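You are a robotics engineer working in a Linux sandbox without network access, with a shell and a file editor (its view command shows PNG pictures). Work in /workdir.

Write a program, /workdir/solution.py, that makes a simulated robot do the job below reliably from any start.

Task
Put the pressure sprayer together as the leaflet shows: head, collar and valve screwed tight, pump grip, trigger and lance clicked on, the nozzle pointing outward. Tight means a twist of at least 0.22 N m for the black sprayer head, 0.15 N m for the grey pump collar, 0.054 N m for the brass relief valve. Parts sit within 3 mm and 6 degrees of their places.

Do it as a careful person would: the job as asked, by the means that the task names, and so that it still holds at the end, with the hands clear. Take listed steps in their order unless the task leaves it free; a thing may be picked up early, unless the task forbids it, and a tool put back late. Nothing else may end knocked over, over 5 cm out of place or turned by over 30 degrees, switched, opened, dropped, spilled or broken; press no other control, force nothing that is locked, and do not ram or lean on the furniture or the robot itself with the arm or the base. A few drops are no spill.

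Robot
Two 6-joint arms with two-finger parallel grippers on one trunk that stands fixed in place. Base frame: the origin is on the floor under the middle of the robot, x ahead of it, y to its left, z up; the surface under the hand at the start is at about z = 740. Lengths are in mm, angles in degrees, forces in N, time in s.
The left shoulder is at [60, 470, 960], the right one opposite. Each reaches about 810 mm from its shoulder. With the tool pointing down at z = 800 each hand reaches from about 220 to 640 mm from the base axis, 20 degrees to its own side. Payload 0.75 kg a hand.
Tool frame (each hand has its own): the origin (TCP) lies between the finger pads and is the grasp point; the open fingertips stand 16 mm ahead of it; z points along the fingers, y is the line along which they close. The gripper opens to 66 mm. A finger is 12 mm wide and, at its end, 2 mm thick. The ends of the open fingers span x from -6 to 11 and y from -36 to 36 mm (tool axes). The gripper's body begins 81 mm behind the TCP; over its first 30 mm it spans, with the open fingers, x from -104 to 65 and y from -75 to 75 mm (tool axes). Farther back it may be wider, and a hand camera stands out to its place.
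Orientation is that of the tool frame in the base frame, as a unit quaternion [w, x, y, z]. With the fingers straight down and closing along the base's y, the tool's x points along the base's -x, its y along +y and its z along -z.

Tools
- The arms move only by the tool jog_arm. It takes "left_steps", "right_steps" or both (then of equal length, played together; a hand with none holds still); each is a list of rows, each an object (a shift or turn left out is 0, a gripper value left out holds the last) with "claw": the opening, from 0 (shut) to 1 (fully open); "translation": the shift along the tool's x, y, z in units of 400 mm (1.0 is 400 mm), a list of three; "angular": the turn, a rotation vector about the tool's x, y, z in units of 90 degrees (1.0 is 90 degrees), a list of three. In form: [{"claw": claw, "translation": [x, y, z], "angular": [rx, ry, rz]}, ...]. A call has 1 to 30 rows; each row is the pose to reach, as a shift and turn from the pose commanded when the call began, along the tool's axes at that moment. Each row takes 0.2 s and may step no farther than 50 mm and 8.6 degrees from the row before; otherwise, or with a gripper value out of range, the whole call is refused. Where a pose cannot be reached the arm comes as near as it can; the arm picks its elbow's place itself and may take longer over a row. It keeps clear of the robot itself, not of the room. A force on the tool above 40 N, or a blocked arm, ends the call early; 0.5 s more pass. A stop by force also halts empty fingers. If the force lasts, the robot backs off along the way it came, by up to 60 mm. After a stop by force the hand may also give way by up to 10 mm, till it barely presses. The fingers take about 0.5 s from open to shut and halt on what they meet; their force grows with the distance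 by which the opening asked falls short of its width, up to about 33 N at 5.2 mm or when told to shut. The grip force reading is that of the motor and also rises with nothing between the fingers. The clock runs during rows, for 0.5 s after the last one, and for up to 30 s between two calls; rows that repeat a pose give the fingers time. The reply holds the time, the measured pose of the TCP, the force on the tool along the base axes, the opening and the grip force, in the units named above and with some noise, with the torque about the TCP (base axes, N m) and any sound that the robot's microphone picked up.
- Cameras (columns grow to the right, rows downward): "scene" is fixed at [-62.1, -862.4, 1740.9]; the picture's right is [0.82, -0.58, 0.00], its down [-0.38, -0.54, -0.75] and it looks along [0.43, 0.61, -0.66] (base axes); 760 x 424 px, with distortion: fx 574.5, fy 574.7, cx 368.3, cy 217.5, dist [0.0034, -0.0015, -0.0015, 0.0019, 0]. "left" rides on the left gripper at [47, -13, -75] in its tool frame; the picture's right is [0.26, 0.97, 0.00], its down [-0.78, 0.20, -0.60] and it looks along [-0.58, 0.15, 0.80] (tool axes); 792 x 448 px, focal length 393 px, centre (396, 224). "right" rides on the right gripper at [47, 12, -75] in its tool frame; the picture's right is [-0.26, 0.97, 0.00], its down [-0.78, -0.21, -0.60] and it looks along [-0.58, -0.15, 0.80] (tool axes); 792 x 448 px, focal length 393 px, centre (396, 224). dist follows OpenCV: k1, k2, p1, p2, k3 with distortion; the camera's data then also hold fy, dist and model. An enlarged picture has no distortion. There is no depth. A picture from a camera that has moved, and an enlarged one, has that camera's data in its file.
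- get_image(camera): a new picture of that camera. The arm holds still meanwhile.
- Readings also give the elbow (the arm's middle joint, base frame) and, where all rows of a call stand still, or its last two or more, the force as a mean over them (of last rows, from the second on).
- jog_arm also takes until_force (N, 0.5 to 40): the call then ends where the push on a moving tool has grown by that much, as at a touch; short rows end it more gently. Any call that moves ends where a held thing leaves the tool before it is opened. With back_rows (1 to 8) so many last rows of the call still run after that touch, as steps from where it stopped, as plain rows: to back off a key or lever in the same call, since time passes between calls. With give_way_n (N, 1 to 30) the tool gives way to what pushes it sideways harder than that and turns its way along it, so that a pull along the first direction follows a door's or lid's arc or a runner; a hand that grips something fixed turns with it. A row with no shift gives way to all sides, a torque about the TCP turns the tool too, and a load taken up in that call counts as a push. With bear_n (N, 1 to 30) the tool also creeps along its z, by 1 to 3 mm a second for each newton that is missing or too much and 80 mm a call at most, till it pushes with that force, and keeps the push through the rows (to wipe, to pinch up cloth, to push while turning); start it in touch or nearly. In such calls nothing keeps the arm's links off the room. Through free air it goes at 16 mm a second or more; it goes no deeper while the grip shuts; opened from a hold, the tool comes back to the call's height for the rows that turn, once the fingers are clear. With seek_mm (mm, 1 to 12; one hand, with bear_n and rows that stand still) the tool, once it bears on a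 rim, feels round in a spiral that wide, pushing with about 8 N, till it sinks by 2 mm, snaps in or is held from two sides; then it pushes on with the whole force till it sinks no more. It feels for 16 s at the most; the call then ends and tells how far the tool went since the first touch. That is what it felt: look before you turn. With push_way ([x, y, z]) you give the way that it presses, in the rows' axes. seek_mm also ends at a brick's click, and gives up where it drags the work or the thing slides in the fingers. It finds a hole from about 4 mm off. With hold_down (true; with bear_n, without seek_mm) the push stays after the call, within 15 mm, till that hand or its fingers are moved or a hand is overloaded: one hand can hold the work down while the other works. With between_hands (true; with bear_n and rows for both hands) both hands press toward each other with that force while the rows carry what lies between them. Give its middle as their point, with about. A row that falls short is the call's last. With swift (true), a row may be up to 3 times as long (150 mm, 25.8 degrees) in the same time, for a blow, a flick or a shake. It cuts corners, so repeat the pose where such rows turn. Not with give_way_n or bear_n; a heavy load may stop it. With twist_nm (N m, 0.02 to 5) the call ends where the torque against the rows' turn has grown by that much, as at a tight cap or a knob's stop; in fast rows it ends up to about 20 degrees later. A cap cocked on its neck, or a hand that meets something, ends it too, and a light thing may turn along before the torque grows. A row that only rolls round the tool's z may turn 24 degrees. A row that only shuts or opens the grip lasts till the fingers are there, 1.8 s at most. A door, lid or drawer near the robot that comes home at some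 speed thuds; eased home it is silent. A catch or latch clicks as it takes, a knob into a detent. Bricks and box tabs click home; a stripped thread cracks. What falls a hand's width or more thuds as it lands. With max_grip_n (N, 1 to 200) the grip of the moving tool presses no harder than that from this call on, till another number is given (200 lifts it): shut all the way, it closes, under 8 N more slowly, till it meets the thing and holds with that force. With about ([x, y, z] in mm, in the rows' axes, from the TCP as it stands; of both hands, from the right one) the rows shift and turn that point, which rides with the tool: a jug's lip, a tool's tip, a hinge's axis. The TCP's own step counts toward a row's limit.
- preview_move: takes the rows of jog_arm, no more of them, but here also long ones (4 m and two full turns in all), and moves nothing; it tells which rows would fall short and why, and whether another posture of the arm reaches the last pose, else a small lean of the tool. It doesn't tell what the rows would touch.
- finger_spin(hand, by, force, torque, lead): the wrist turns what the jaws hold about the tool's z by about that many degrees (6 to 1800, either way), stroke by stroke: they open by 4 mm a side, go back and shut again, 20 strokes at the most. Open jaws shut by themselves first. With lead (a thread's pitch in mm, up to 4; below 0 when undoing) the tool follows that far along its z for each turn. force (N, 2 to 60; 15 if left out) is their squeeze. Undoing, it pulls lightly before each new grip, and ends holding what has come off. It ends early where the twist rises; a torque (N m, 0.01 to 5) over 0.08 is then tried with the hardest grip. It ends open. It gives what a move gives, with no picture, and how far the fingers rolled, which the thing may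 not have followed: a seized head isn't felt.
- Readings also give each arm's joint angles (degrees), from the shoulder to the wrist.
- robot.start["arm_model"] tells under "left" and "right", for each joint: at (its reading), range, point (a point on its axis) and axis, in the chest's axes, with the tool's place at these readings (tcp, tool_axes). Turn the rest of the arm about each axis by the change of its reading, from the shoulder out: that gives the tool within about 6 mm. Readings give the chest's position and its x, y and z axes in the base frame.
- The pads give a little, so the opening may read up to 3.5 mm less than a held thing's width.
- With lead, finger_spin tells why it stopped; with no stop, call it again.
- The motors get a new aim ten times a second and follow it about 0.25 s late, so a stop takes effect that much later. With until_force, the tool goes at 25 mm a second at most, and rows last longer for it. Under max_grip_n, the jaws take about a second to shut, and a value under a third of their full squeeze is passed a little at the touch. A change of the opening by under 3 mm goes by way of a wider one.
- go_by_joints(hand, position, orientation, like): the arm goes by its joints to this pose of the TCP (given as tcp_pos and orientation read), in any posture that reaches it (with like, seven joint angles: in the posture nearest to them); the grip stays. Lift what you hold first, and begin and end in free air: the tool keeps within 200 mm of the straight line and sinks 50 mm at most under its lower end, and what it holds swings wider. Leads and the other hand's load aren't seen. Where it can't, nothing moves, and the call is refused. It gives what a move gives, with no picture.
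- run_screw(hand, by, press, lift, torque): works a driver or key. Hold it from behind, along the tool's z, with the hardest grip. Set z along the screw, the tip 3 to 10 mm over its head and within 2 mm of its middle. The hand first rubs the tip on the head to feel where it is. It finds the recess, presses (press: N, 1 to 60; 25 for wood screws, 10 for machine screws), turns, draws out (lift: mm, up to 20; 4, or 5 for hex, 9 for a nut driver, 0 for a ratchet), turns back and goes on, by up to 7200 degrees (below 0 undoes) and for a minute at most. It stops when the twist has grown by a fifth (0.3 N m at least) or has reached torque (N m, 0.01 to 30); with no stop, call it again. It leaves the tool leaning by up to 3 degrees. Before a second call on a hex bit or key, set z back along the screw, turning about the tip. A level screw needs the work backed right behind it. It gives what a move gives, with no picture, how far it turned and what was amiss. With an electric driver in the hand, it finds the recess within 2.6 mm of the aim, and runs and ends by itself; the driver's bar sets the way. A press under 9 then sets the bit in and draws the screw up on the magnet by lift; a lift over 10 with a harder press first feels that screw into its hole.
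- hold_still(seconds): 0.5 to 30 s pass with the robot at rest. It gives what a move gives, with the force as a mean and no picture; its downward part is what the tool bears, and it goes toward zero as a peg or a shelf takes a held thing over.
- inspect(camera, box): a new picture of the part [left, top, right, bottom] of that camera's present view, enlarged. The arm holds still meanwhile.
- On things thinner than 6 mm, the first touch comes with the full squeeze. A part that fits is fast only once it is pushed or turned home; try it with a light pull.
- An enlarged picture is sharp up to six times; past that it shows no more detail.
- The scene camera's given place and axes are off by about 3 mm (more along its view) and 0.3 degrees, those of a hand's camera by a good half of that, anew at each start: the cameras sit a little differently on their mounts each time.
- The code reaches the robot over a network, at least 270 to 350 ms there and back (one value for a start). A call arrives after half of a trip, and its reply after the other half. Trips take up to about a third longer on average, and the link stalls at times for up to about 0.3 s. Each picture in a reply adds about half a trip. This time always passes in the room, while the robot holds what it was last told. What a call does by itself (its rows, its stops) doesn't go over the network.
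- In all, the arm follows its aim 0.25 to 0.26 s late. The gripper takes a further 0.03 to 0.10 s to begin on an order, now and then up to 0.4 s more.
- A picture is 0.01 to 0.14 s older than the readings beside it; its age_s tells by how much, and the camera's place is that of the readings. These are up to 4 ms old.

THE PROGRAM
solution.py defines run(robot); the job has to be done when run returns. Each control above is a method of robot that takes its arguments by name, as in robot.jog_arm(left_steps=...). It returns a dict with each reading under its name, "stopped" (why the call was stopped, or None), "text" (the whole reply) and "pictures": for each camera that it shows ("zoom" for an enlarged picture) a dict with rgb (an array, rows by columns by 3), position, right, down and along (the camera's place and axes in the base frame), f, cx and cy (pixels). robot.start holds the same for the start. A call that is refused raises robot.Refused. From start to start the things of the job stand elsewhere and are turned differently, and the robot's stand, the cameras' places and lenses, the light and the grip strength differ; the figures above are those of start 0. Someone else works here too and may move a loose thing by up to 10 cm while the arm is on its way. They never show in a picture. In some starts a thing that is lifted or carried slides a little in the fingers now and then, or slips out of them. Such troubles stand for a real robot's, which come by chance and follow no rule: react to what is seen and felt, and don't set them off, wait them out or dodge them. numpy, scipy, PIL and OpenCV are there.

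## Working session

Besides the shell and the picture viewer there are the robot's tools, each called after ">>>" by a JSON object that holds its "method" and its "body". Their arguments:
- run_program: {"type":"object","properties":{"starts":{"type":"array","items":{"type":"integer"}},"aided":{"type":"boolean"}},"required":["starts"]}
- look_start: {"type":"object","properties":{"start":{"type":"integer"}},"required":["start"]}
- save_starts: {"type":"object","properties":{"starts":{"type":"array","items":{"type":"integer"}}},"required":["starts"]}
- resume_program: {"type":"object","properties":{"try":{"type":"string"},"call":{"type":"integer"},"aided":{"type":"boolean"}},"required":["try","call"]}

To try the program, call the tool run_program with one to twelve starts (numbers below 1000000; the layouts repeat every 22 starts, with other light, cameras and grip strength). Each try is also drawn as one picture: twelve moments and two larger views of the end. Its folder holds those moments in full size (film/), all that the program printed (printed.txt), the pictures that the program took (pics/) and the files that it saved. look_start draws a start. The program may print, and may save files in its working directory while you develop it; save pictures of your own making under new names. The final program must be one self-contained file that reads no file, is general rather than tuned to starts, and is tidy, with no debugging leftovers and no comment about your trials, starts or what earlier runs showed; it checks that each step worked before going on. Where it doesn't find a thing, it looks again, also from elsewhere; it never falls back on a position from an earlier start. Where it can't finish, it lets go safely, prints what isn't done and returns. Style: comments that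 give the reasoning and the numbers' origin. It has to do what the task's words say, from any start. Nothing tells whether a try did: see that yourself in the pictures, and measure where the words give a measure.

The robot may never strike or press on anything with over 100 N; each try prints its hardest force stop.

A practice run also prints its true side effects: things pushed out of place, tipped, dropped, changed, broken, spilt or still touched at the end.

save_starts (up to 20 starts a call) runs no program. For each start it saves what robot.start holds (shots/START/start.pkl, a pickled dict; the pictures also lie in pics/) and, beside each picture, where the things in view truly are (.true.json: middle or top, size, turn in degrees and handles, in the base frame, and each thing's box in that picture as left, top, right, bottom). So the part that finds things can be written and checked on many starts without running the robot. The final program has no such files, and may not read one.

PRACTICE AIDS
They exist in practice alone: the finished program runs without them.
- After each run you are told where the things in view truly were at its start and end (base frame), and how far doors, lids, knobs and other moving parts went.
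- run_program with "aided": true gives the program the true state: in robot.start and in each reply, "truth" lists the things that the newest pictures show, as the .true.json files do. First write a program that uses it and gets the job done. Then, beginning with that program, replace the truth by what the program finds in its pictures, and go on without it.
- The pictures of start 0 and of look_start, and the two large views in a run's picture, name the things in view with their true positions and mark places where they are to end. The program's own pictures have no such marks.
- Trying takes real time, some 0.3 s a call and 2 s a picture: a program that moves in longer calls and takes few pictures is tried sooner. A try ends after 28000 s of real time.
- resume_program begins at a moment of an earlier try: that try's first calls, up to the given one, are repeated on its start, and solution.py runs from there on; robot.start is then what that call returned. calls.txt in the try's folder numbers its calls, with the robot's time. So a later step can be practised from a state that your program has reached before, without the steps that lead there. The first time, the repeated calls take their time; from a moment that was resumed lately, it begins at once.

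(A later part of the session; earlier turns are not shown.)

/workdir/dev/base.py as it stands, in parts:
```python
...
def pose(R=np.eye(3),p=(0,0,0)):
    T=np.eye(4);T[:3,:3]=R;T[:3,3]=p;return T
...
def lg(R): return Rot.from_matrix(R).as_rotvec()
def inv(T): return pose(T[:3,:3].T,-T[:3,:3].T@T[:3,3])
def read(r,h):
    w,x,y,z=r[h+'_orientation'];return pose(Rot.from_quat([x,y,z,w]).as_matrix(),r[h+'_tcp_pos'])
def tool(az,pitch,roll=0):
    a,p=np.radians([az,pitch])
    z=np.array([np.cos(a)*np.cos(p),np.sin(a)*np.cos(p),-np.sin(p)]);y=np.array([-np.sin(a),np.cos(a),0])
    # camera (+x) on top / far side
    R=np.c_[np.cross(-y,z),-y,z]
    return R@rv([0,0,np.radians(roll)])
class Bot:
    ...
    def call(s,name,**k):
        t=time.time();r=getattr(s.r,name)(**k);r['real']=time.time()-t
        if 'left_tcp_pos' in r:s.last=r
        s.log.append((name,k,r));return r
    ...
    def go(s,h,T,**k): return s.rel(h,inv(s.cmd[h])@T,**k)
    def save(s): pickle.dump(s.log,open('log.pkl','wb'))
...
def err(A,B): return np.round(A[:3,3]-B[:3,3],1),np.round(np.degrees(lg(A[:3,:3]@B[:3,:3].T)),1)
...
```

```bash
cd /workdir; cat $(ls -d runs/* | tail -1)/printed.txt
```

```text
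[[  -1.     -0.     -0.01  301.  ]
 [  -0.      1.     -0.01 -186.8 ]
 [   0.01   -0.01   -1.   1078.  ]
 [   0.      0.      0.      1.  ]]
go [-0.7  1.6  5.4] [ 0.5 -0.3 -0.1] [1.2, 0.7, 2.6] [43.2, 8.1, 0.0, 90.2, 0.0, 82.1, 43.0] 1.3 0.6
hold [-0.7  1.5  4.2] [ 0.5 -0.3 -0. ] [0.6, -0.6, 2.4] [43.2, 8.2, 0.0, 90.3, 0.1, 81.9, 42.9] 4.1 1.0
0 1 [ 0.3  0.  -1.1] [-1.4  1.5  3.1] [ 0.5 -0.2 -0. ] [-0.9, -1.0, 1.9] [43.1, 8.3, 0.0, 90.4, 0.1, 81.9, 42.9] 5.1 0.4
0 1 [ 0.1 -0.4 -0.8] [-2.3  1.1  2.3] [ 0.3 -0.1 -0. ] [-3.8, -2.1, -0.6] [43.1, 8.5, 0.0, 90.4, 0.1, 81.9, 42.8] 6.0 1.1
0 1 [ 0.1  0.  -0.5] [-3.2  1.1  1.8] [ 0.3 -0.1  0.1] [-4.8, -2.9, -0.4] [43.1, 8.5, 0.0, 90.4, 0.1, 82.0, 42.8] 7.0 0.4
0 1 [ 0.5 -0.3 -1.4] [-3.7  0.8  0.4] [ 0.1  0.1 -0. ] [-5.5, -4.4, -2.8] [43.0, 8.8, 0.0, 90.3, 0.1, 82.0, 42.7] 8.0 0.4
0 1 [ 0.9 -0.3  0.6] [-3.8  0.5  1. ] [ 0.1  0.1 -0. ] [-6.2, -5.0, -2.2] [42.9, 8.8, 0.0, 90.1, 0.1, 82.2, 42.6] 9.0 0.4
0 1 [ 1.4 -1.  -0.7] [-3.4 -0.5  0.3] [ 0.1  0.2 -0. ] [-6.1, -4.6, -2.7] [42.6, 9.0, 0.0, 90.0, 0.1, 82.2, 42.3] 10.0 0.4
0 1 [ 1.   0.7 -0.4] [-3.4  0.2 -0.1] [ 0.1  0.2 -0. ] [-5.8, -4.3, -2.3] [42.6, 9.2, 0.0, 89.8, 0.1, 82.2, 42.3] 11.0 0.4
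0 1 [ 0.7 -0.1  0.4] [-3.7  0.1  0.3] [ 0.1  0.1 -0. ] [-7.1, -5.4, -2.5] [42.5, 9.2, 0.0, 89.7, 0.1, 82.2, 42.2] 12.0 0.7
0 -1 [ 0.4 -0.1 -0.3] [-2.3  0.   0. ] [0.1 0.2 0.1] [-4.4, -3.2, -1.3] [42.5, 9.3, 0.0, 89.7, 0.1, 82.2, 42.2] 13.0 0.4
0 -1 [0.2 0.2 0.1] [-1.1  0.2  0.1] [ 0.1  0.1 -0. ] [-0.2, 0.5, 0.6] [42.5, 9.3, 0.0, 89.6, 0.1, 82.2, 42.2] 13.9 0.4
0 -1 [ 0.2  0.2 -0.1] [0.1 0.4 0. ] [ 0.2  0.1 -0. ] [2.0, 1.7, 1.8] [42.5, 9.3, 0.0, 89.6, 0.1, 82.1, 42.2] 14.9 0.4
0 -1 [-0.1  0.  -0.1] [ 1.   0.4 -0.1] [ 0.2  0.1 -0. ] [1.4, 3.2, 1.9] [42.5, 9.3, 0.0, 89.6, 0.1, 82.1, 42.2] 15.9 0.4
0 -1 [-0.5 -0.3 -0.9] [ 1.5  0.1 -1. ] [ 0.1  0.2 -0. ] [3.8, 2.9, 2.8] [42.5, 9.3, 0.0, 89.8, 0.1, 82.0, 42.2] 16.9 0.6
0 -1 [-0.7 -0.4 -1.2] [ 1.8 -0.3 -2.2] [-0.   0.3 -0. ] [6.2, 4.8, 1.2] [42.5, 9.3, 0.0, 90.1, 0.1, 81.9, 42.2] 17.9 0.8
0 -1 [-0.1  0.   0. ] [ 2.7 -0.3 -2.2] [-0.   0.3 -0. ] [6.0, 3.2, 2.0] [42.5, 9.3, 0.0, 90.1, 0.1, 81.9, 42.2] 18.9 0.4
0 -1 [-0.6 -0.1 -0.3] [ 3.1 -0.4 -2.5] [-0.   0.3 -0. ] [6.6, 4.4, 1.0] [42.6, 9.3, 0.0, 90.2, 0.1, 81.9, 42.3] 19.9 0.4
0 -1 [-1.4 -0.1 -1. ] [ 2.7 -0.5 -3.5] [-0.2  0.5 -0. ] [7.5, 4.7, 2.0] [42.7, 9.2, 0.0, 90.5, 0.1, 81.9, 42.5] 20.9 0.5
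0 -1 [-0.4  0.  -0.2] [ 3.3 -0.5 -3.7] [-0.2  0.5 -0.1] [6.0, 6.5, 1.1] [42.7, 9.2, 0.0, 90.6, 0.1, 81.9, 42.5] 21.9 0.6
1 1 [-0.6  0.5 -0.2] [ 2.7 -1.  -3.9] [-0.2  0.5 -0. ] [5.9, 3.3, -0.3] [42.9, 9.2, 0.0, 90.6, 0.1, 81.9, 42.6] 22.8 0.5
1 1 [-1.1  0.6  0.1] [ 1.6 -1.4 -3.8] [-0.3  0.6 -0. ] [1.8, 0.4, -1.0] [43.0, 9.2, 0.0, 90.6, 0.1, 81.9, 42.8] 23.8 0.9
1 1 [0.  0.  0.1] [ 1.6 -2.4 -3.7] [-0.3  0.6 -0. ] [1.6, 0.8, -2.6] [43.0, 9.2, 0.0, 90.6, 0.1, 81.9, 42.8] 24.8 0.5
1 1 [-1.1  1.1  0.3] [ 0.5 -2.3 -3.4] [-0.3  0.6 -0. ] [0.7, -1.2, -2.0] [43.2, 9.2, 0.0, 90.6, 0.1, 82.0, 43.0] 25.8 0.4
1 1 [-0.8  0.7  0. ] [-0.3 -2.6 -3.4] [-0.3  0.6 -0. ] [-1.9, -2.9, -3.1] [43.4, 9.2, 0.0, 90.5, 0.1, 82.0, 43.1] 26.8 0.6
1 1 [0.2 0.4 0.5] [-0.1 -3.2 -2.9] [-0.2  0.5 -0. ] [-2.3, -4.0, -3.4] [43.4, 9.1, 0.0, 90.5, 0.1, 82.0, 43.1] 27.8 0.4
1 1 [1.  1.2 2.1] [ 0.9 -3.  -0.8] [-0.   0.3 -0. ] [-4.4, -5.0, -2.4] [43.4, 9.1, 0.0, 90.0, 0.1, 82.2, 43.2] 28.8 0.4
1 1 [-0.7  0.9  0.2] [ 0.2 -3.1 -0.6] [-0.   0.3 -0. ] [-2.8, -4.2, -1.5] [43.6, 9.2, 0.0, 90.0, 0.1, 82.2, 43.3] 29.8 0.7
1 -1 [0.1 0.2 0.1] [ 0.3 -1.9 -0.5] [-0.   0.3 -0. ] [-2.9, -3.1, -1.2] [43.6, 9.2, 0.0, 89.9, 0.1, 82.2, 43.3] 30.7 0.5
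1 -1 [0.  0.  0.1] [ 0.3 -0.9 -0.4] [-0.   0.2 -0. ] [-1.5, -1.7, -0.7] [43.6, 9.2, 0.0, 89.9, 0.1, 82.2, 43.3] 31.7 0.4
1 -1 [0.  0.1 0. ] [ 0.3  0.2 -0.4] [-0.   0.2 -0. ] [1.3, 0.8, 0.9] [43.6, 9.2, 0.0, 89.9, 0.1, 82.1, 43.3] 32.7 0.5
1 -1 [0.1 0.  0. ] [ 0.4  1.2 -0.4] [ 0.1  0.2 -0. ] [1.7, 2.4, 0.9] [43.6, 9.2, 0.0, 89.9, 0.1, 82.1, 43.3] 33.7 0.5
1 -1 [0.1 0.1 0. ] [ 0.5  2.3 -0.4] [ 0.1  0.2 -0. ] [3.7, 4.6, 1.0] [43.6, 9.1, 0.0, 89.9, 0.1, 82.1, 43.3] 34.7 0.5
1 -1 [-0.4 -0.4 -0.8] [ 0.1  2.9 -1.2] [-0.   0.3 -0. ] [4.7, 4.7, 1.7] [43.6, 9.1, 0.0, 90.1, 0.1, 82.0, 43.3] 35.7 0.7
1 -1 [-0.3 -0.6 -0.8] [-0.2  3.3 -2. ] [-0.1  0.5 -0. ] [5.2, 5.0, 1.7] [43.6, 9.1, 0.0, 90.3, 0.1, 82.0, 43.3] 36.7 0.4
1 -1 [-0.9 -1.  -1.3] [-1.1  3.3 -3.3] [-0.2  0.5  0.1] [5.5, 6.3, 0.4] [43.6, 9.1, 0.0, 90.6, 0.1, 81.9, 43.2] 37.7 0.4
1 -1 [ 0.6 -0.8  0.1] [-0.5  3.5 -3.2] [-0.2  0.5  0.1] [5.1, 6.3, 1.7] [43.4, 9.1, 0.0, 90.6, 0.1, 81.9, 43.1] 38.7 0.5
1 -1 [-0.1 -1.9 -0.2] [-0.6  2.6 -3.4] [-0.2  0.5 -0. ] [5.4, 7.2, 0.8] [43.2, 8.8, 0.0, 90.9, 0.1, 81.8, 42.9] 39.7 0.4
2 1 [ 0.1 -0.2  0.5] [-0.5  2.4 -3.9] [-0.2  0.5 -0. ] [5.4, 5.6, 0.3] [43.2, 8.7, 0.0, 91.0, 0.1, 81.8, 42.9] 40.7 0.4
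2 1 [-0.3 -0.3  0. ] [-0.8  2.1 -4.9] [-0.2  0.5 -0. ] [2.4, 3.2, -1.0] [43.2, 8.7, 0.0, 91.0, 0.1, 81.9, 42.9] 41.7 0.6
2 1 [-0.2 -0.6  0.1] [-1.   1.5 -5.8] [-0.3  0.7 -0. ] [3.0, 3.5, -1.6] [43.2, 8.7, 0.0, 91.0, 0.1, 82.1, 42.9] 42.6 0.4
2 1 [-0.5 -0.5  0.2] [-1.5  1.  -6.6] [-0.5  0.8 -0. ] [1.0, 2.5, -2.5] [43.2, 8.7, 0.0, 91.0, 0.1, 82.3, 42.9] 43.6 0.4
2 1 [-0.4 -0.1  0.8] [-1.9  0.9 -6.8] [-0.5  0.9 -0. ] [1.7, 2.6, -2.0] [43.2, 8.6, 0.0, 91.0, 0.1, 82.5, 42.9] 44.6 0.4
2 1 [-0.3 -0.4  0.2] [-2.2  0.5 -7.6] [-0.6  0.9 -0. ] [-0.3, 0.6, -3.8] [43.2, 8.6, 0.0, 90.9, 0.1, 82.6, 42.9] 45.6 0.4
2 1 [0.2 0.  0.3] [-2.   0.5 -8.3] [-0.6  0.9 -0. ] [-0.8, 0.9, -4.5] [43.1, 8.6, 0.0, 90.9, 0.1, 82.7, 42.9] 46.6 0.4
2 1 [-0.2 -0.4  1.5] [-2.2  0.1 -7.8] [-0.6  0.9 -0. ] [-0.8, -0.3, -3.0] [43.1, 8.6, 0.0, 90.6, 0.1, 83.0, 42.8] 47.6 0.8
2 -1 [0.2 0.1 0.5] [-2.   0.2 -6.3] [-0.5  0.9 -0. ] [1.3, 2.2, -3.2] [43.1, 8.5, 0.0, 90.5, 0.1, 83.0, 42.8] 48.6 0.5
2 -1 [0.7 0.8 0.4] [-1.3  1.  -4.9] [-0.5  0.7 -0. ] [0.8, 0.7, -2.2] [43.1, 8.5, 0.0, 90.5, 0.1, 82.8, 42.8] 49.6 0.4
2 -1 [0.5 0.4 0.1] [-0.8  1.4 -3.8] [-0.3  0.6 -0. ] [2.1, 2.1, -0.3] [43.1, 8.5, 0.0, 90.5, 0.1, 82.6, 42.8] 50.6 0.4
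2 -1 [ 0.4  0.4 -0.1] [-0.4  1.8 -2.9] [-0.1  0.5 -0. ] [3.1, 4.2, 0.7] [43.1, 8.5, 0.0, 90.5, 0.1, 82.5, 42.8] 51.6 0.4
2 -1 [ 0.3  0.2 -0.3] [-0.1  2.  -2.2] [-0.   0.3 -0. ] [5.0, 4.9, 2.5] [43.1, 8.5, 0.0, 90.6, 0.1, 82.3, 42.8] 52.6 0.5
2 -1 [ 0.   0.  -0.1] [-0.1  2.  -1.3] [-0.   0.3 -0. ] [3.9, 3.9, 2.1] [43.1, 8.5, 0.0, 90.6, 0.1, 82.2, 42.8] 53.6 0.7
2 -1 [ 0.5  0.2 -0.2] [ 0.4  2.2 -0.5] [ 0.1  0.2 -0. ] [4.1, 4.6, 1.6] [43.1, 8.5, 0.0, 90.7, 0.1, 82.0, 42.8] 54.6 0.4
2 -1 [-0.7 -0.5 -2. ] [-0.3  1.7 -1.5] [-0.   0.3 -0. ] [4.0, 4.8, 2.1] [43.1, 8.5, 0.0, 91.1, 0.1, 81.8, 42.8] 55.6 0.4
2 -1 [-0.1 -0.1 -0.1] [-0.4  1.6 -0.6] [-0.   0.3 -0. ] [4.3, 6.0, 1.5] [43.1, 8.5, 0.0, 91.1, 0.1, 81.8, 42.8] 56.5 0.4
2 -1 [ 0.3  0.  -0.5] [-0.1  1.6 -0.1] [ 0.1  0.3 -0. ] [3.5, 4.8, 1.0] [43.1, 8.4, 0.0, 91.2, 0.1, 81.6, 42.8] 57.5 0.4
```

```bash
cd /workdir; python3 - <<'E'
s=open('dev/base.py').read()
s=s.replace("""    # camera (+x) on top / far side
    R=np.c_[np.cross(-y,z),-y,z]""","""    R=np.c_[np.cross(y,z),y,z]""")
s+='''
SH={'left':np.array([60,470,960.]),'right':np.array([60,-470,960.])}
L1,L2,L3=np.hypot(300,60),300.,199.7;A0=np.arctan2(60,300)
C=np.array([[0,0,1],[0,1,0],[-1,0,0.]])
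def Rx(a):c,s=np.cos(a),np.sin(a);return np.array([[1,0,0],[0,c,-s],[0,s,c]])
def Ry(a):c,s=np.cos(a),np.sin(a);return np.array([[c,0,s],[0,1,0],[-s,0,c]])
def Rz(a):c,s=np.cos(a),np.sin(a);return np.array([[c,-s,0],[s,c,0],[0,0,1]])
def fk(h,q):
    Z=Rz(q[0]);e=SH[h]+Z@Ry(q[1]+A0)@[0,0,L1];F=Z@Ry(q[1]+q[2]-np.pi/2);w=e+F[:,0]*L2
    R=F@Rx(q[3])@Ry(q[4])@Rx(q[5])@C
    return pose(R,w+R[:,2]*L3)
def ik(h,T):
    w=T[:3,3]-T[:3,2]*L3-SH[h];d=np.linalg.norm(w)
    if d>L1+L2-1:return None
    q0=np.arctan2(w[1],w[0]);el=np.arctan2(w[2],np.hypot(*w[:2]))
    a=np.arccos((L1**2+d*d-L2**2)/(2*L1*d));b=np.arccos((L2**2+d*d-L1**2)/(2*L2*d))
    q1=np.pi/2-el-a-A0;fp=b-el;q2=fp+np.pi/2-q1
    M=(Rz(q0)@Ry(fp)).T@T[:3,:3]@C.T
    return np.array([q0,q1,q2,np.arctan2(M[1,0],-M[2,0]),np.arccos(np.clip(M[0,0],-1,1)),np.arctan2(M[0,1],M[0,2])])
def path(s,h,Ts,claw=None,**k):
    rows=[]
    for T in Ts:
        A=inv(s.cmd[h])@T
        rows.append({'translation':(A[:3,3]/400).tolist(),'angular':(np.degrees(lg(A[:3,:3]))/90).tolist()})
        if claw is not None: rows[-1]['claw']=claw
    r=s.call('jog_arm',**{h+'_steps':rows},**k);s.cmd[h]=Ts[-1].copy();r['cmd']={a:b.copy() for a,b in s.cmd.items()}
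    if r['stopped']:print('STOP',r['stopped'])
    return r
Bot.path=path
def quiet():
    import sys;sys.stdout=open('out.txt','w',buffering=1)
'''
open('dev/base.py','w').write(s)
E
cat > dev/a1.py <<'E'
from base import *
L=pickle.load(open('runs/005_start7/log.pkl','rb'))
h='right'
for n,k,r in L[::3]:
    q=ik(h,read(r,h));j=np.array(r[h+'_joint angles'])[[0,1,3,4,5,6]]
    if 'cmd' in r: print(np.degrees(q)-j,np.degrees(ik(h,r['cmd'][h])-q))
print(np.degrees(ik('left',read(r,'left'))),r['left_joint angles'])
E
PYTHONPATH=dev python3 dev/a1.py
cat > solution.py <<'E'
import sys; sys.path.insert(0,'/workdir/dev')
from base import *
def run(robot):
    quiet();b=Bot(robot);h='right';rng=np.random.default_rng(0)
    def st(tag,r): print(tag,*err(b.T(h),b.cmd[h]),np.degrees(ik(h,b.cmd[h])-ik(h,b.T(h))),r[h+'_force'],round(r['real'],1))
    for P,R in (([330,-50,950],tool(40,90)),([400,0,950],tool(54,45))):
      for amp,n in((1.2,16),(1.2,29),(2,29),(0.8,16)):
        for i in range(3):
            T=pose(R,P);b.go(h,pose(R,P+rng.normal(size=3)*20))
            st('go',b.go(h,T));q=ik(h,T)
            r=b.path(h,[fk(h,q+np.radians(amp*(1-j/n)*(-1)**j)*np.array([1,1,-1,1,1,1])) for j in range(n+1)]);st(f'   dith {amp} {n}',r)
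    b.save()
E
cat > dev/last.sh <<'E'
ls -d /workdir/runs/* | tail -${1:-1}
E
chmod +x dev/last.sh
```

```text
[ 0.02 -0.05  0.07 -0.04 -0.05 -0.02] [-0.2   0.41  0.05 -0.18  0.02 -0.18]
[-0.01 -0.15  0.15 -0.06 -0.05  0.05] [-0.36  0.42 -0.49 -0.17  0.06 -0.34]
[-0.03 -0.1   0.14  0.01 -0.11  0.02] [-0.23  0.38 -0.54 -0.25  0.07 -0.19]
[-0.02 -0.08  0.14 -0.07 -0.11  0.05] [-0.05  0.13 -0.15 -0.16  0.02 -0.02]
[-0.03 -0.06  0.12  0.01 -0.03  0.02] [ 0.25 -0.31  0.23 -0.24 -0.01  0.29]
[-0.04 -0.16  0.16  0.01 -0.1   0.01] [ 0.46 -0.62  0.35 -0.23  0.01  0.49]
[-0.02 -0.14  0.14 -0.08 -0.16  0.04] [ 0.44 -0.69  0.17 -0.14  0.03  0.46]
[ 0.07 -0.13  0.04 -0.07 -0.    0.04] [ 0.36 -0.31 -0.25 -0.14 -0.09  0.38]
[ 0.02 -0.03  0.12  0.02 -0.09 -0.03] [ 0.51  0.08 -0.27 -0.23 -0.06  0.55]
[ 0.03 -0.13  0.15 -0.05 -0.1   0.1 ] [ 0.2  -0.04 -0.02 -0.16 -0.1   0.22]
[-0.01 -0.03  0.15  0.03 -0.08  0.04] [-0.07 -0.44  0.51 -0.24 -0.16 -0.03]
[-0.01 -0.15  0.18 -0.06 -0.09  0.04] [-0.38 -0.7   0.3  -0.16 -0.09 -0.24]
[ 0.03 -0.06  0.12 -0.07 -0.02  0.1 ] [-0.23 -0.68  0.16 -0.15  0.03 -0.21]
[-0.05 -0.12  0.15 -0.   -0.08  0.  ] [-0.15 -0.71 -0.33 -0.22  0.15 -0.11]
[ 0.05 -0.08  0.09 -0.01 -0.09  0.  ] [-0.15 -0.73 -0.64 -0.21  0.31 -0.12]
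[ 0.07 -0.06  0.12 -0.08  0.    0.13] [-0.17 -0.63 -0.12 -0.14 -0.07 -0.15]
[ 0.   -0.13  0.16  0.02 -0.13  0.06] [-0.1  -0.47  0.21 -0.24  0.01 -0.07]
[-0.01 -0.12  0.1   0.02 -0.08  0.04] [-0.09 -0.39  0.23 -0.24 -0.09 -0.05]
[-60.52  17.29  66.95  -0.09  97.   -60.18] [60.5, 17.4, 0.0, 66.8, 0.2, 97.0, 60.2]
```

>>> {"method": "run_program", "body": {"starts": [7], "aided": true}}

```text
start 7: the program ran to its end; ended at 185 s after 72 calls; force stops 0; side effects: none; picture: runs/006_start7/film.png
truly, at the start (base frame, mm): teal sprayer flask middle [456.0, 69.0, 824.0], turned 70.0 degrees; white strainer tube middle [431.0, 409.0, 797.0], turned 111.0 degrees; red neck seal middle [452.0, 260.0, 759.0], turned -88.0 degrees; brass pump barrel middle [534.0, 430.0, 808.0], turned 94.0 degrees; piston rod middle [462.0, -100.0, 820.0], turned -88.0 degrees; black sprayer head middle [628.0, 132.0, 780.0], turned 178.0 degrees; grey pump collar middle [429.0, -40.0, 758.0], turned -92.0 degrees; yellow pump grip middle [672.0, -76.0, 764.0], turned -59.0 degrees; brass relief valve middle [609.0, -241.0, 761.0], turned 179.0 degrees; red thumb trigger middle [617.0, -110.0, 760.0], turned -43.0 degrees; brass spray lance middle [577.0, -292.0, 789.0], turned -88.0 degrees; sprayer kit board middle [548.0, 32.0, 776.0], turned -88.0 degrees
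truly, at the end (base frame, mm): teal sprayer flask middle [456.0, 69.0, 824.0], turned 70.0 degrees; white strainer tube middle [431.0, 409.0, 797.0], turned 111.0 degrees; red neck seal middle [452.0, 260.0, 759.0], turned -88.0 degrees; brass pump barrel middle [534.0, 430.0, 808.0], turned 94.0 degrees; piston rod middle [462.0, -100.0, 820.0], turned -88.0 degrees; black sprayer head middle [628.0, 132.0, 780.0], turned 178.0 degrees; grey pump collar middle [429.0, -40.0, 758.0], turned -92.0 degrees; yellow pump grip middle [672.0, -76.0, 764.0], turned -59.0 degrees; brass relief valve middle [609.0, -241.0, 761.0], turned 179.0 degrees; red thumb trigger middle [617.0, -110.0, 760.0], turned -43.0 degrees; brass spray lance middle [577.0, -292.0, 789.0], turned -88.0 degrees; sprayer kit board middle [548.0, 32.0, 776.0], turned -88.0 degrees
```

```bash
cd /workdir; cat $(dev/last.sh)/out.txt
```

```text
go [ 4.4 -0.8  5.1] [ 0.2 -0.4 -0.3] [ 0.36  0.04  0.91  0.28 -0.59  0.06] [1.7, -0.7, 2.6] 0.4
   dith 1.2 16 [ 0.7 -1.1 -3.6] [-0.7  0.1  0.1] [ 0.04 -0.47  0.1   0.25 -0.25  0.14] [0.7, -0.7, -0.5] 1.7
go [ 1.4 -2.4  0.8] [-0.3  0.   0.1] [ 0.24  0.13 -0.06  0.12 -0.3   0.36] [-4.8, -8.9, -2.8] 0.4
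   dith 1.2 16 [ 0.7 -0.2 -3.8] [-0.8  0.1 -0. ] [-0.06 -0.7   0.44  0.34 -0.43 -0.11] [0.1, 0.3, -0.4] 1.7
go [ 4.1 -1.7 -8.7] [-0.7  0.3 -0. ] [ 0.45 -1.08  0.14  0.12  0.14  0.42] [6.6, 8.8, 1.0] 0.4
   dith 1.2 16 [-0.  -0.6 -6.3] [-0.9  0.4 -0. ] [-0.01 -0.83  0.19  0.13 -0.31 -0.05] [-2.0, -1.8, -2.0] 1.7
go [-3.3 -0.5 -0.5] [-0.3  0.1 -0.1] [-0.31  0.22 -0.47  0.04 -0.07 -0.43] [-4.7, -8.7, -2.3] 0.5
   dith 1.2 29 [ 0.9 -1.1 -2. ] [-0.5  0.1 -0.2] [ 0.06 -0.32  0.15  0.23 -0.29 -0.19] [-2.0, -3.8, -0.1] 2.7
go [-2.3 -2.5 -1.7] [-0.4 -0.  -0.4] [-0.15  0.46 -1.09  0.2   0.34 -0.55] [-5.9, -7.9, -2.2] 0.5
   dith 1.2 29 [ 0.7  0.1 -0.8] [-0.4  0.1 -0.2] [ 0.01 -0.43  0.57  0.14 -0.53 -0.24] [-2.5, -3.6, -1.2] 2.7
go [-2.9  0.6 -0.4] [-0.3  0.  -0.2] [-0.36  0.04 -0.15  0.11 -0.12 -0.61] [-5.8, -8.0, -1.1] 0.4
   dith 1.2 29 [-0.1  1.1 -3.3] [-0.4  0.1 -0.2] [-0.13 -0.6   0.37  0.13 -0.16 -0.38] [0.7, 2.9, -0.6] 3.2
go [-0.2  2.9 -8. ] [-0.9  0.4 -0.1] [-0.25 -1.53  1.03  0.13 -0.47 -0.39] [6.4, 9.9, 1.4] 0.5
   dith 2 29 [-0.1 -0.5 -5.3] [-0.8  0.5 -0.2] [ 0.01 -0.76  0.25  0.04 -0.39 -0.23] [-0.2, 1.4, -1.4] 3.0
go [ 0.   1.5 -2.3] [-0.3  0.2  0.1] [-0.08 -0.67  0.69 -0.03 -0.43  0.05] [4.0, 7.0, 0.6] 0.5
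   dith 2 29 [-0.5  0.1 -1.7] [-0.4  0.2 -0.1] [-0.08 -0.39  0.32  0.06 -0.42 -0.21] [-3.1, -4.2, -1.0] 2.9
go [ 5.9  0.8 -7.8] [-0.7  0.5  0.1] [ 0.53 -1.76  1.47 -0.04 -0.54  0.67] [7.2, 8.9, -0.4] 0.5
   dith 2 29 [ 1.1  0.4 -3.4] [-0.4  0.2 -0.2] [ 0.06 -0.69  0.5   0.07 -0.3  -0.18] [2.6, 4.6, 0.9] 2.9
go [-2.2 -1.9 -0.5] [-0.1 -0.  -0.2] [-0.13  0.55 -1.02  0.09  0.4  -0.37] [-6.0, -8.4, -2.4] 0.5
   dith 0.8 16 [ 0.3 -0.1 -1.5] [-0.2 -0.1 -0. ] [-0.04 -0.17 -0.    0.18  0.03 -0.08] [-0.3, -0.3, 1.3] 1.8
go [-4.  -1.1  0. ] [-0.2 -0.1 -0.1] [-0.39  0.57 -0.96  0.18  0.25 -0.54] [-5.1, -9.3, -2.7] 0.5
   dith 0.8 16 [-0.4 -0.2  0.7] [-0.1  0.1 -0. ] [-0.03 -0.02  0.17  0.02 -0.31 -0.05] [-2.1, -1.9, 0.4] 1.7
go [ 3.9 -0.2 -7.5] [-0.8  0.6 -0. ] [ 0.4  -1.44  0.98 -0.02 -0.53  0.39] [7.4, 9.6, 1.0] 0.5
   dith 0.8 16 [-1.   0.1 -7.2] [-0.9  0.5 -0. ] [-0.13 -0.95  0.2   0.06 -0.31 -0.15] [-0.7, 1.0, -2.3] 1.7
go [-5.5 -2.4 -2.1] [-0.5  0.3  0.1] [-0.38  0.59 -1.1   0.61 -0.05 -0.79] [-4.5, -6.0, 0.2] 0.4
   dith 1.2 16 [-0.3 -0.6 -3.3] [-0.2  0.5 -0.3] [ 0.   -0.26 -0.04  0.07 -0.18 -0.48] [0.3, 2.2, 0.5] 1.8
go [ 1.6 -0.4  6.2] [ 0.2 -0.2  0.1] [ 0.23  0.44  0.44 -0.66 -0.6   0.88] [1.3, 0.9, 2.6] 0.5
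   dith 1.2 16 [-0.5 -0.8 -4.6] [-0.5  0.4  0.1] [ 0.05 -0.36 -0.06 -0.4  -0.24  0.44] [-1.0, 1.1, -0.7] 1.8
go [  3.2  -0.3 -11.4] [-1.1  0.5  0. ] [ 0.31 -1.47  0.6  -0.29 -0.32  0.66] [6.6, 8.0, -2.6] 0.5
   dith 1.2 16 [-0.2 -1.9 -8.9] [-1.2  0.5  0. ] [ 0.03 -0.72 -0.08  0.52 -0.44 -0.26] [1.1, 1.5, -1.7] 1.9
go [-3.   1.7 -7.1] [-0.7  0.5  0.2] [-0.38 -0.71  0.13  0.34 -0.33 -0.47] [3.8, 7.5, 0.0] 0.5
   dith 1.2 29 [ 0.9 -1.  -5.6] [-0.7  0.   0.1] [ 0.07 -0.54 -0.01  0.49 -0.05 -0.08] [3.1, 2.7, -0.5] 2.7
go [  3.2  -1.3 -10.2] [-1.   0.5 -0.1] [ 0.34 -1.21  0.37 -0.12 -0.23  0.45] [5.9, 7.0, -1.4] 0.6
   dith 1.2 29 [-0.4 -1.4 -6.2] [-0.7  0.5 -0.1] [ 0.02 -0.46 -0.12  0.23 -0.29 -0.26] [-0.3, 0.5, -0.5] 3.1
go [-3.2 -4.2 -2.3] [-0.6  0.5 -0.1] [-0.02  0.53 -0.92  0.04 -0.43 -0.14] [-4.9, -6.1, -0.4] 0.6
   dith 1.2 29 [ 0.1 -0.5 -2. ] [-0.5  0.1  0.3] [ 0.06 -0.21  0.16 -0.2  -0.43  0.63] [1.8, 0.0, 0.1] 3.1
go [-2.8 -2.6 -0.2] [-0.7  0.3  0. ] [-0.14  0.45 -0.38  0.5  -0.82 -0.46] [-5.0, -5.5, 1.5] 0.5
   dith 2 29 [ 0.7 -2.1 -3. ] [-0.6  0.1 -0.2] [ 0.09 -0.15 -0.08  0.72 -0.36 -0.52] [-0.3, 0.0, 0.4] 2.9
go [-3.7 -3.4 -9.2] [-1.   0.4  0. ] [-0.21 -0.15 -1.13  0.89  0.19 -0.8 ] [-2.4, -3.3, -2.2] 0.5
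   dith 2 29 [ 0.2 -2.5 -3.6] [-0.6  0.4 -0.2] [ 0.13 -0.13 -0.16  0.26 -0.46 -0.28] [-2.8, -3.7, -0.7] 2.9
go [ 1.6 -4.9 -2.9] [-0.8  0.4 -0.3] [ 0.37  0.08 -0.29  0.37 -0.68 -0.19] [-4.0, -7.3, 0.6] 0.5
   dith 2 29 [-0.7 -0.7 -6.4] [-0.6  0.7 -0.3] [-0.04 -0.55  0.02  0.22 -0.37 -0.59] [-0.4, -0.5, -1.8] 2.8
go [-3.1  1.4 -6.1] [-0.6  0.7  0.1] [-0.35 -0.58  0.1   0.18 -0.41 -0.48] [0.7, 1.7, -2.0] 0.4
   dith 0.8 16 [-0.5 -0.1 -5.4] [-0.5  0.5 -0.2] [-0.09 -0.53  0.08  0.42 -0.25 -0.63] [2.0, 3.1, -0.6] 1.6
go [  2.9  -0.7 -10. ] [-1.1  0.5 -0.3] [ 0.2  -1.26  0.53  0.6  -0.41 -0.43] [6.7, 6.7, -1.3] 0.5
   dith 0.8 16 [-0.  -0.2 -8.5] [-0.9  0.4 -0.1] [-0.1  -0.88  0.14  0.9  -0.24 -0.79] [4.4, 4.5, -1.0] 1.6
go [-1.4 -1.4 -1.1] [-0.4  0.1 -0.2] [-0.14  0.16 -0.29  0.89 -0.25 -0.99] [-6.0, -6.6, -0.4] 0.5
   dith 0.8 16 [-1.5  0.1 -4.4] [-0.5  0.3  0.1] [-0.14 -0.34 -0.08  0.13 -0.13 -0.18] [0.5, 1.9, 0.0] 1.7
```

```bash
cd /workdir; cat >> dev/base.py <<'E'
def camT(p): return pose(Rot.from_matrix(np.c_[p['right'],p['down'],p['along']]).as_matrix(),p['position'])
def proj(p,X,T=None):
    T=camT(p) if T is None else T
    c=(np.asarray(X,float)-T[:3,3])@T[:3,:3];return c[...,:2]/c[...,2:]*p['f']+[p['cx'],p['cy']]
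def zoom(s,cam,X,size):
    p0=s.r.start['pictures'][cam];H,W=p0['rgb'].shape[:2]
    T=camT(p0) if cam=='scene' else s.T(cam)@inv(read(s.r.start,cam))@camT(p0)
    u=proj(p0,X,T);d=(np.array(X)-T[:3,3])@T[:3,2];hh=np.clip(size/d*p0['f'],H/6,H)/2;hw=hh*W/H
    u=np.clip(u,[hw,hh],[W-hw,H-hh])
    return s.call('inspect',camera=cam,box=[int(v) for v in (u[0]-hw,u[1]-hh,u[0]+hw,u[1]+hh)])['pictures']['zoom']
Bot.zoom=zoom
def tr(r,n):
    for t in r['truth']:
        if n in t['name']:return t
E
cat > solution.py <<'E'
import sys; sys.path.insert(0,'/workdir/dev')
from base import *
def run(robot):
    quiet();b=Bot(robot);rng=np.random.default_rng(0)
    b.go('left',pose(tool(0,90),[330,480,1060]))
    b.go('right',pose(tool(-20,90),[300,-650,1060]))
    r=b.call('get_image',camera='scene')
    for t in r['truth'][:11]: b.zoom('scene',t['centre'],max(t['size'])*1.2)
    b.zoom('scene',[830,-180,870],450)
    for h,sg in (('right',-1),('left',1)):
        n=0
        while n<22:
            P=np.array([rng.uniform(250,560),sg*rng.uniform(-30,420),rng.uniform(960,1080)]);pitch=rng.uniform(50,95)
            az=np.degrees(np.arctan2(-150-P[1],830-P[0]))+rng.uniform(-25,25)
            T=pose(tool(az,pitch),P);q=ik(h,T)
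            if q is None or abs(q[3])>1.4 or q[4]<0.5 or q[2]<0.45 or np.hypot(*(P-T[:3,2]*200-SH[h])[:2])<200:continue
            n+=1;b.go(h,T,extra=1);r=b.call('get_image',camera=h);print(h,P,np.degrees(q),r['real'])
        b.go(h,pose(tool(0,90),[330,480*sg,1060]))
    b.save()
E
```

```text
(no output)
```

>>> {"method": "run_program", "body": {"starts": [7,3], "aided": true}}

```text
start 7: the program ran to its end; ended at 136 s after 105 calls; force stops 0; side effects: none; picture: runs/007_start7/film.png
truly, at the start (base frame, mm): teal sprayer flask middle [456.0, 69.0, 824.0], turned 70.0 degrees; white strainer tube middle [431.0, 409.0, 797.0], turned 111.0 degrees; red neck seal middle [452.0, 260.0, 759.0], turned -88.0 degrees; brass pump barrel middle [534.0, 430.0, 808.0], turned 94.0 degrees; piston rod middle [462.0, -100.0, 820.0], turned -88.0 degrees; black sprayer head middle [628.0, 132.0, 780.0], turned 178.0 degrees; grey pump collar middle [429.0, -40.0, 758.0], turned -92.0 degrees; yellow pump grip middle [672.0, -76.0, 764.0], turned -59.0 degrees; brass relief valve middle [609.0, -241.0, 761.0], turned 179.0 degrees; red thumb trigger middle [617.0, -110.0, 760.0], turned -43.0 degrees; brass spray lance middle [577.0, -292.0, 789.0], turned -88.0 degrees; sprayer kit board middle [548.0, 32.0, 776.0], turned -88.0 degrees
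truly, at the end (base frame, mm): teal sprayer flask middle [456.0, 69.0, 824.0], turned 70.0 degrees; white strainer tube middle [431.0, 409.0, 797.0], turned 111.0 degrees; red neck seal middle [452.0, 260.0, 759.0], turned -88.0 degrees; brass pump barrel middle [534.0, 430.0, 808.0], turned 94.0 degrees; piston rod middle [462.0, -100.0, 820.0], turned -88.0 degrees; black sprayer head middle [628.0, 132.0, 780.0], turned 178.0 degrees; grey pump collar middle [429.0, -40.0, 758.0], turned -92.0 degrees; yellow pump grip middle [672.0, -76.0, 764.0], turned -59.0 degrees; brass relief valve middle [609.0, -241.0, 761.0], turned 179.0 degrees; red thumb trigger middle [617.0, -110.0, 760.0], turned -43.0 degrees; brass spray lance middle [577.0, -292.0, 789.0], turned -88.0 degrees

start 3: the program ran to its end; ended at 138 s after 105 calls; force stops 0; side effects: none; picture: runs/007_start3/film.png
truly, at the start (base frame, mm): teal sprayer flask middle [575.0, -30.0, 824.0], turned -136.0 degrees; white strainer tube middle [679.0, 234.0, 797.0], turned 151.0 degrees; red neck seal middle [470.0, 170.0, 759.0], turned -90.0 degrees; brass pump barrel middle [539.0, 304.0, 808.0], turned 132.0 degrees; piston rod middle [470.0, -190.0, 820.0], turned -90.0 degrees; black sprayer head middle [575.0, 126.0, 780.0], turned -4.0 degrees; grey pump collar middle [417.0, -103.0, 758.0], turned 29.0 degrees; yellow pump grip middle [492.0, -332.0, 764.0], turned -9.0 degrees; brass relief valve middle [667.0, -135.0, 761.0], turned -141.0 degrees; red thumb trigger middle [574.0, -463.0, 760.0], turned -177.0 degrees; brass spray lance middle [580.0, -385.0, 789.0], turned -90.0 degrees; sprayer kit board middle [560.0, -60.0, 776.0], turned -90.0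 degrees
truly, at the end (base frame, mm): teal sprayer flask middle [575.0, -30.0, 824.0], turned -136.0 degrees; white strainer tube middle [679.0, 234.0, 797.0], turned 151.0 degrees; red neck seal middle [470.0, 170.0, 759.0], turned -90.0 degrees; brass pump barrel middle [539.0, 304.0, 808.0], turned 132.0 degrees; piston rod middle [470.0, -190.0, 820.0], turned -90.0 degrees; black sprayer head middle [575.0, 126.0, 780.0], turned -4.0 degrees; grey pump collar middle [417.0, -103.0, 758.0], turned 29.0 degrees; yellow pump grip middle [492.0, -332.0, 764.0], turned -9.0 degrees; brass relief valve middle [667.0, -135.0, 761.0], turned -141.0 degrees; red thumb trigger middle [574.0, -463.0, 760.0], turned -177.0 degrees; brass spray lance middle [580.0, -385.0, 789.0], turned -90.0 degrees
```

```bash
cd /workdir; ls -ld --time-style=full-iso runs/*/out.txt runs/*/solution.py| tail -8; tail -3 $(dev/last.sh)/out.txt
```

```text
-rw-r--r-- 1 agent agent  325 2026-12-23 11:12:57.048824366 +0000 runs/004_start7/solution.py
-rw-r--r-- 1 agent agent  507 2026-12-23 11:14:31.641005723 +0000 runs/005_start7/solution.py
-rw-r--r-- 1 agent agent 4923 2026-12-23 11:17:14.030883963 +0000 runs/006_start7/out.txt
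-rw-r--r-- 1 agent agent  680 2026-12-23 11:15:46.880772129 +0000 runs/006_start7/solution.py
-rw-r--r-- 1 agent agent 4078 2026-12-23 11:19:17.468211558 +0000 runs/007_start3/out.txt
-rw-r--r-- 1 agent agent  997 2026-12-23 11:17:55.293284446 +0000 runs/007_start3/solution.py
-rw-r--r-- 1 agent agent 4074 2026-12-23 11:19:16.664211524 +0000 runs/007_start7/out.txt
-rw-r--r-- 1 agent agent  997 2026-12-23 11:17:54.681336959 +0000 runs/007_start7/solution.py
left [381.01 364.89 970.42] [-16.67  -6.28 115.08  -2.76  63.49  18.85] 0.5396449565887451
left [ 497.75  115.03 1055.6 ] [-37.67  21.36  66.5   -4.36  62.58   8.78] 0.7270147800445557
left [379.41 213.63 973.51] [-33.53   0.3  109.3  -13.66  52.27  37.02] 0.5541772842407227
```

```bash
cd /workdir; cat > dev/mont.py <<'E'
import sys,cv2,numpy as np,glob
def mont(ims,out,cols=3,w=None,labels=None):
    ims=[cv2.imread(i) if isinstance(i,str) else np.ascontiguousarray(i) for i in ims]
    w=w or ims[0].shape[1];h=int(round(w*ims[0].shape[0]/ims[0].shape[1]))
    ims=[cv2.resize(i,(w,h),interpolation=cv2.INTER_AREA) for i in ims]
    if labels:
        for i,l in zip(ims,labels): cv2.putText(i,str(l),(3,14),0,.5,(0,0,0),3);cv2.putText(i,str(l),(3,14),0,.5,(0,255,255),1)
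    while len(ims)%cols: ims.append(ims[0]*0)
    cv2.imwrite(out,np.vstack([np.hstack(ims[i:i+cols]) for i in range(0,len(ims),cols)]))
if __name__=='__main__':
    f=sys.argv[3:];mont(f,'/workdir/v/m.png',int(sys.argv[1]),int(sys.argv[2]),[x.split('/')[-1][:-4] for x in f])
E
PYTHONPATH=dev python3 -c "
from mont import *
f=sorted(glob.glob('runs/007_start7/pics/*zoom.png'))[:11]
mont([cv2.imread(x)[:,170:590] for x in f],'v/m.png',4)
f=sorted(glob.glob('runs/007_start7/pics/0[1-9]*t.png'))[::5]
mont(f,'v/m2.png',3,528)
"
```

```text
Traceback (most recent call last):
  File "<string>", line 2, in <module>
    from mont import *
  File "/workdir/dev/mont.py", line 1, in <module>
    import sys,cv2,numpy as np,glob
ModuleNotFoundError: No module named 'cv2'
```

View /workdir/v/m.png

```text
The path /workdir/v/m.png does not exist. Please provide a valid path.
```

View /workdir/v/m2.png

```text
The path /workdir/v/m2.png does not exist. Please provide a valid path.
```

```bash
cd /workdir; echo $PYTHONPATH; cat > py <<'E'
#!/bin/bash
PYTHONPATH=$PYTHONPATH:/workdir/dev exec python3 "$@"
E
chmod +x py; ./py -c "
from mont import *
f=sorted(glob.glob('runs/007_start7/pics/*zoom.png'))[:11]
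mont([cv2.imread(x)[:,170:590] for x in f],'v/m.png',4)
f=sorted(glob.glob('runs/007_start7/pics/0[1-9]*t.png'))[::5]
mont(f,'v/m2.png',3,528)
"
```

```text
(no output)
```

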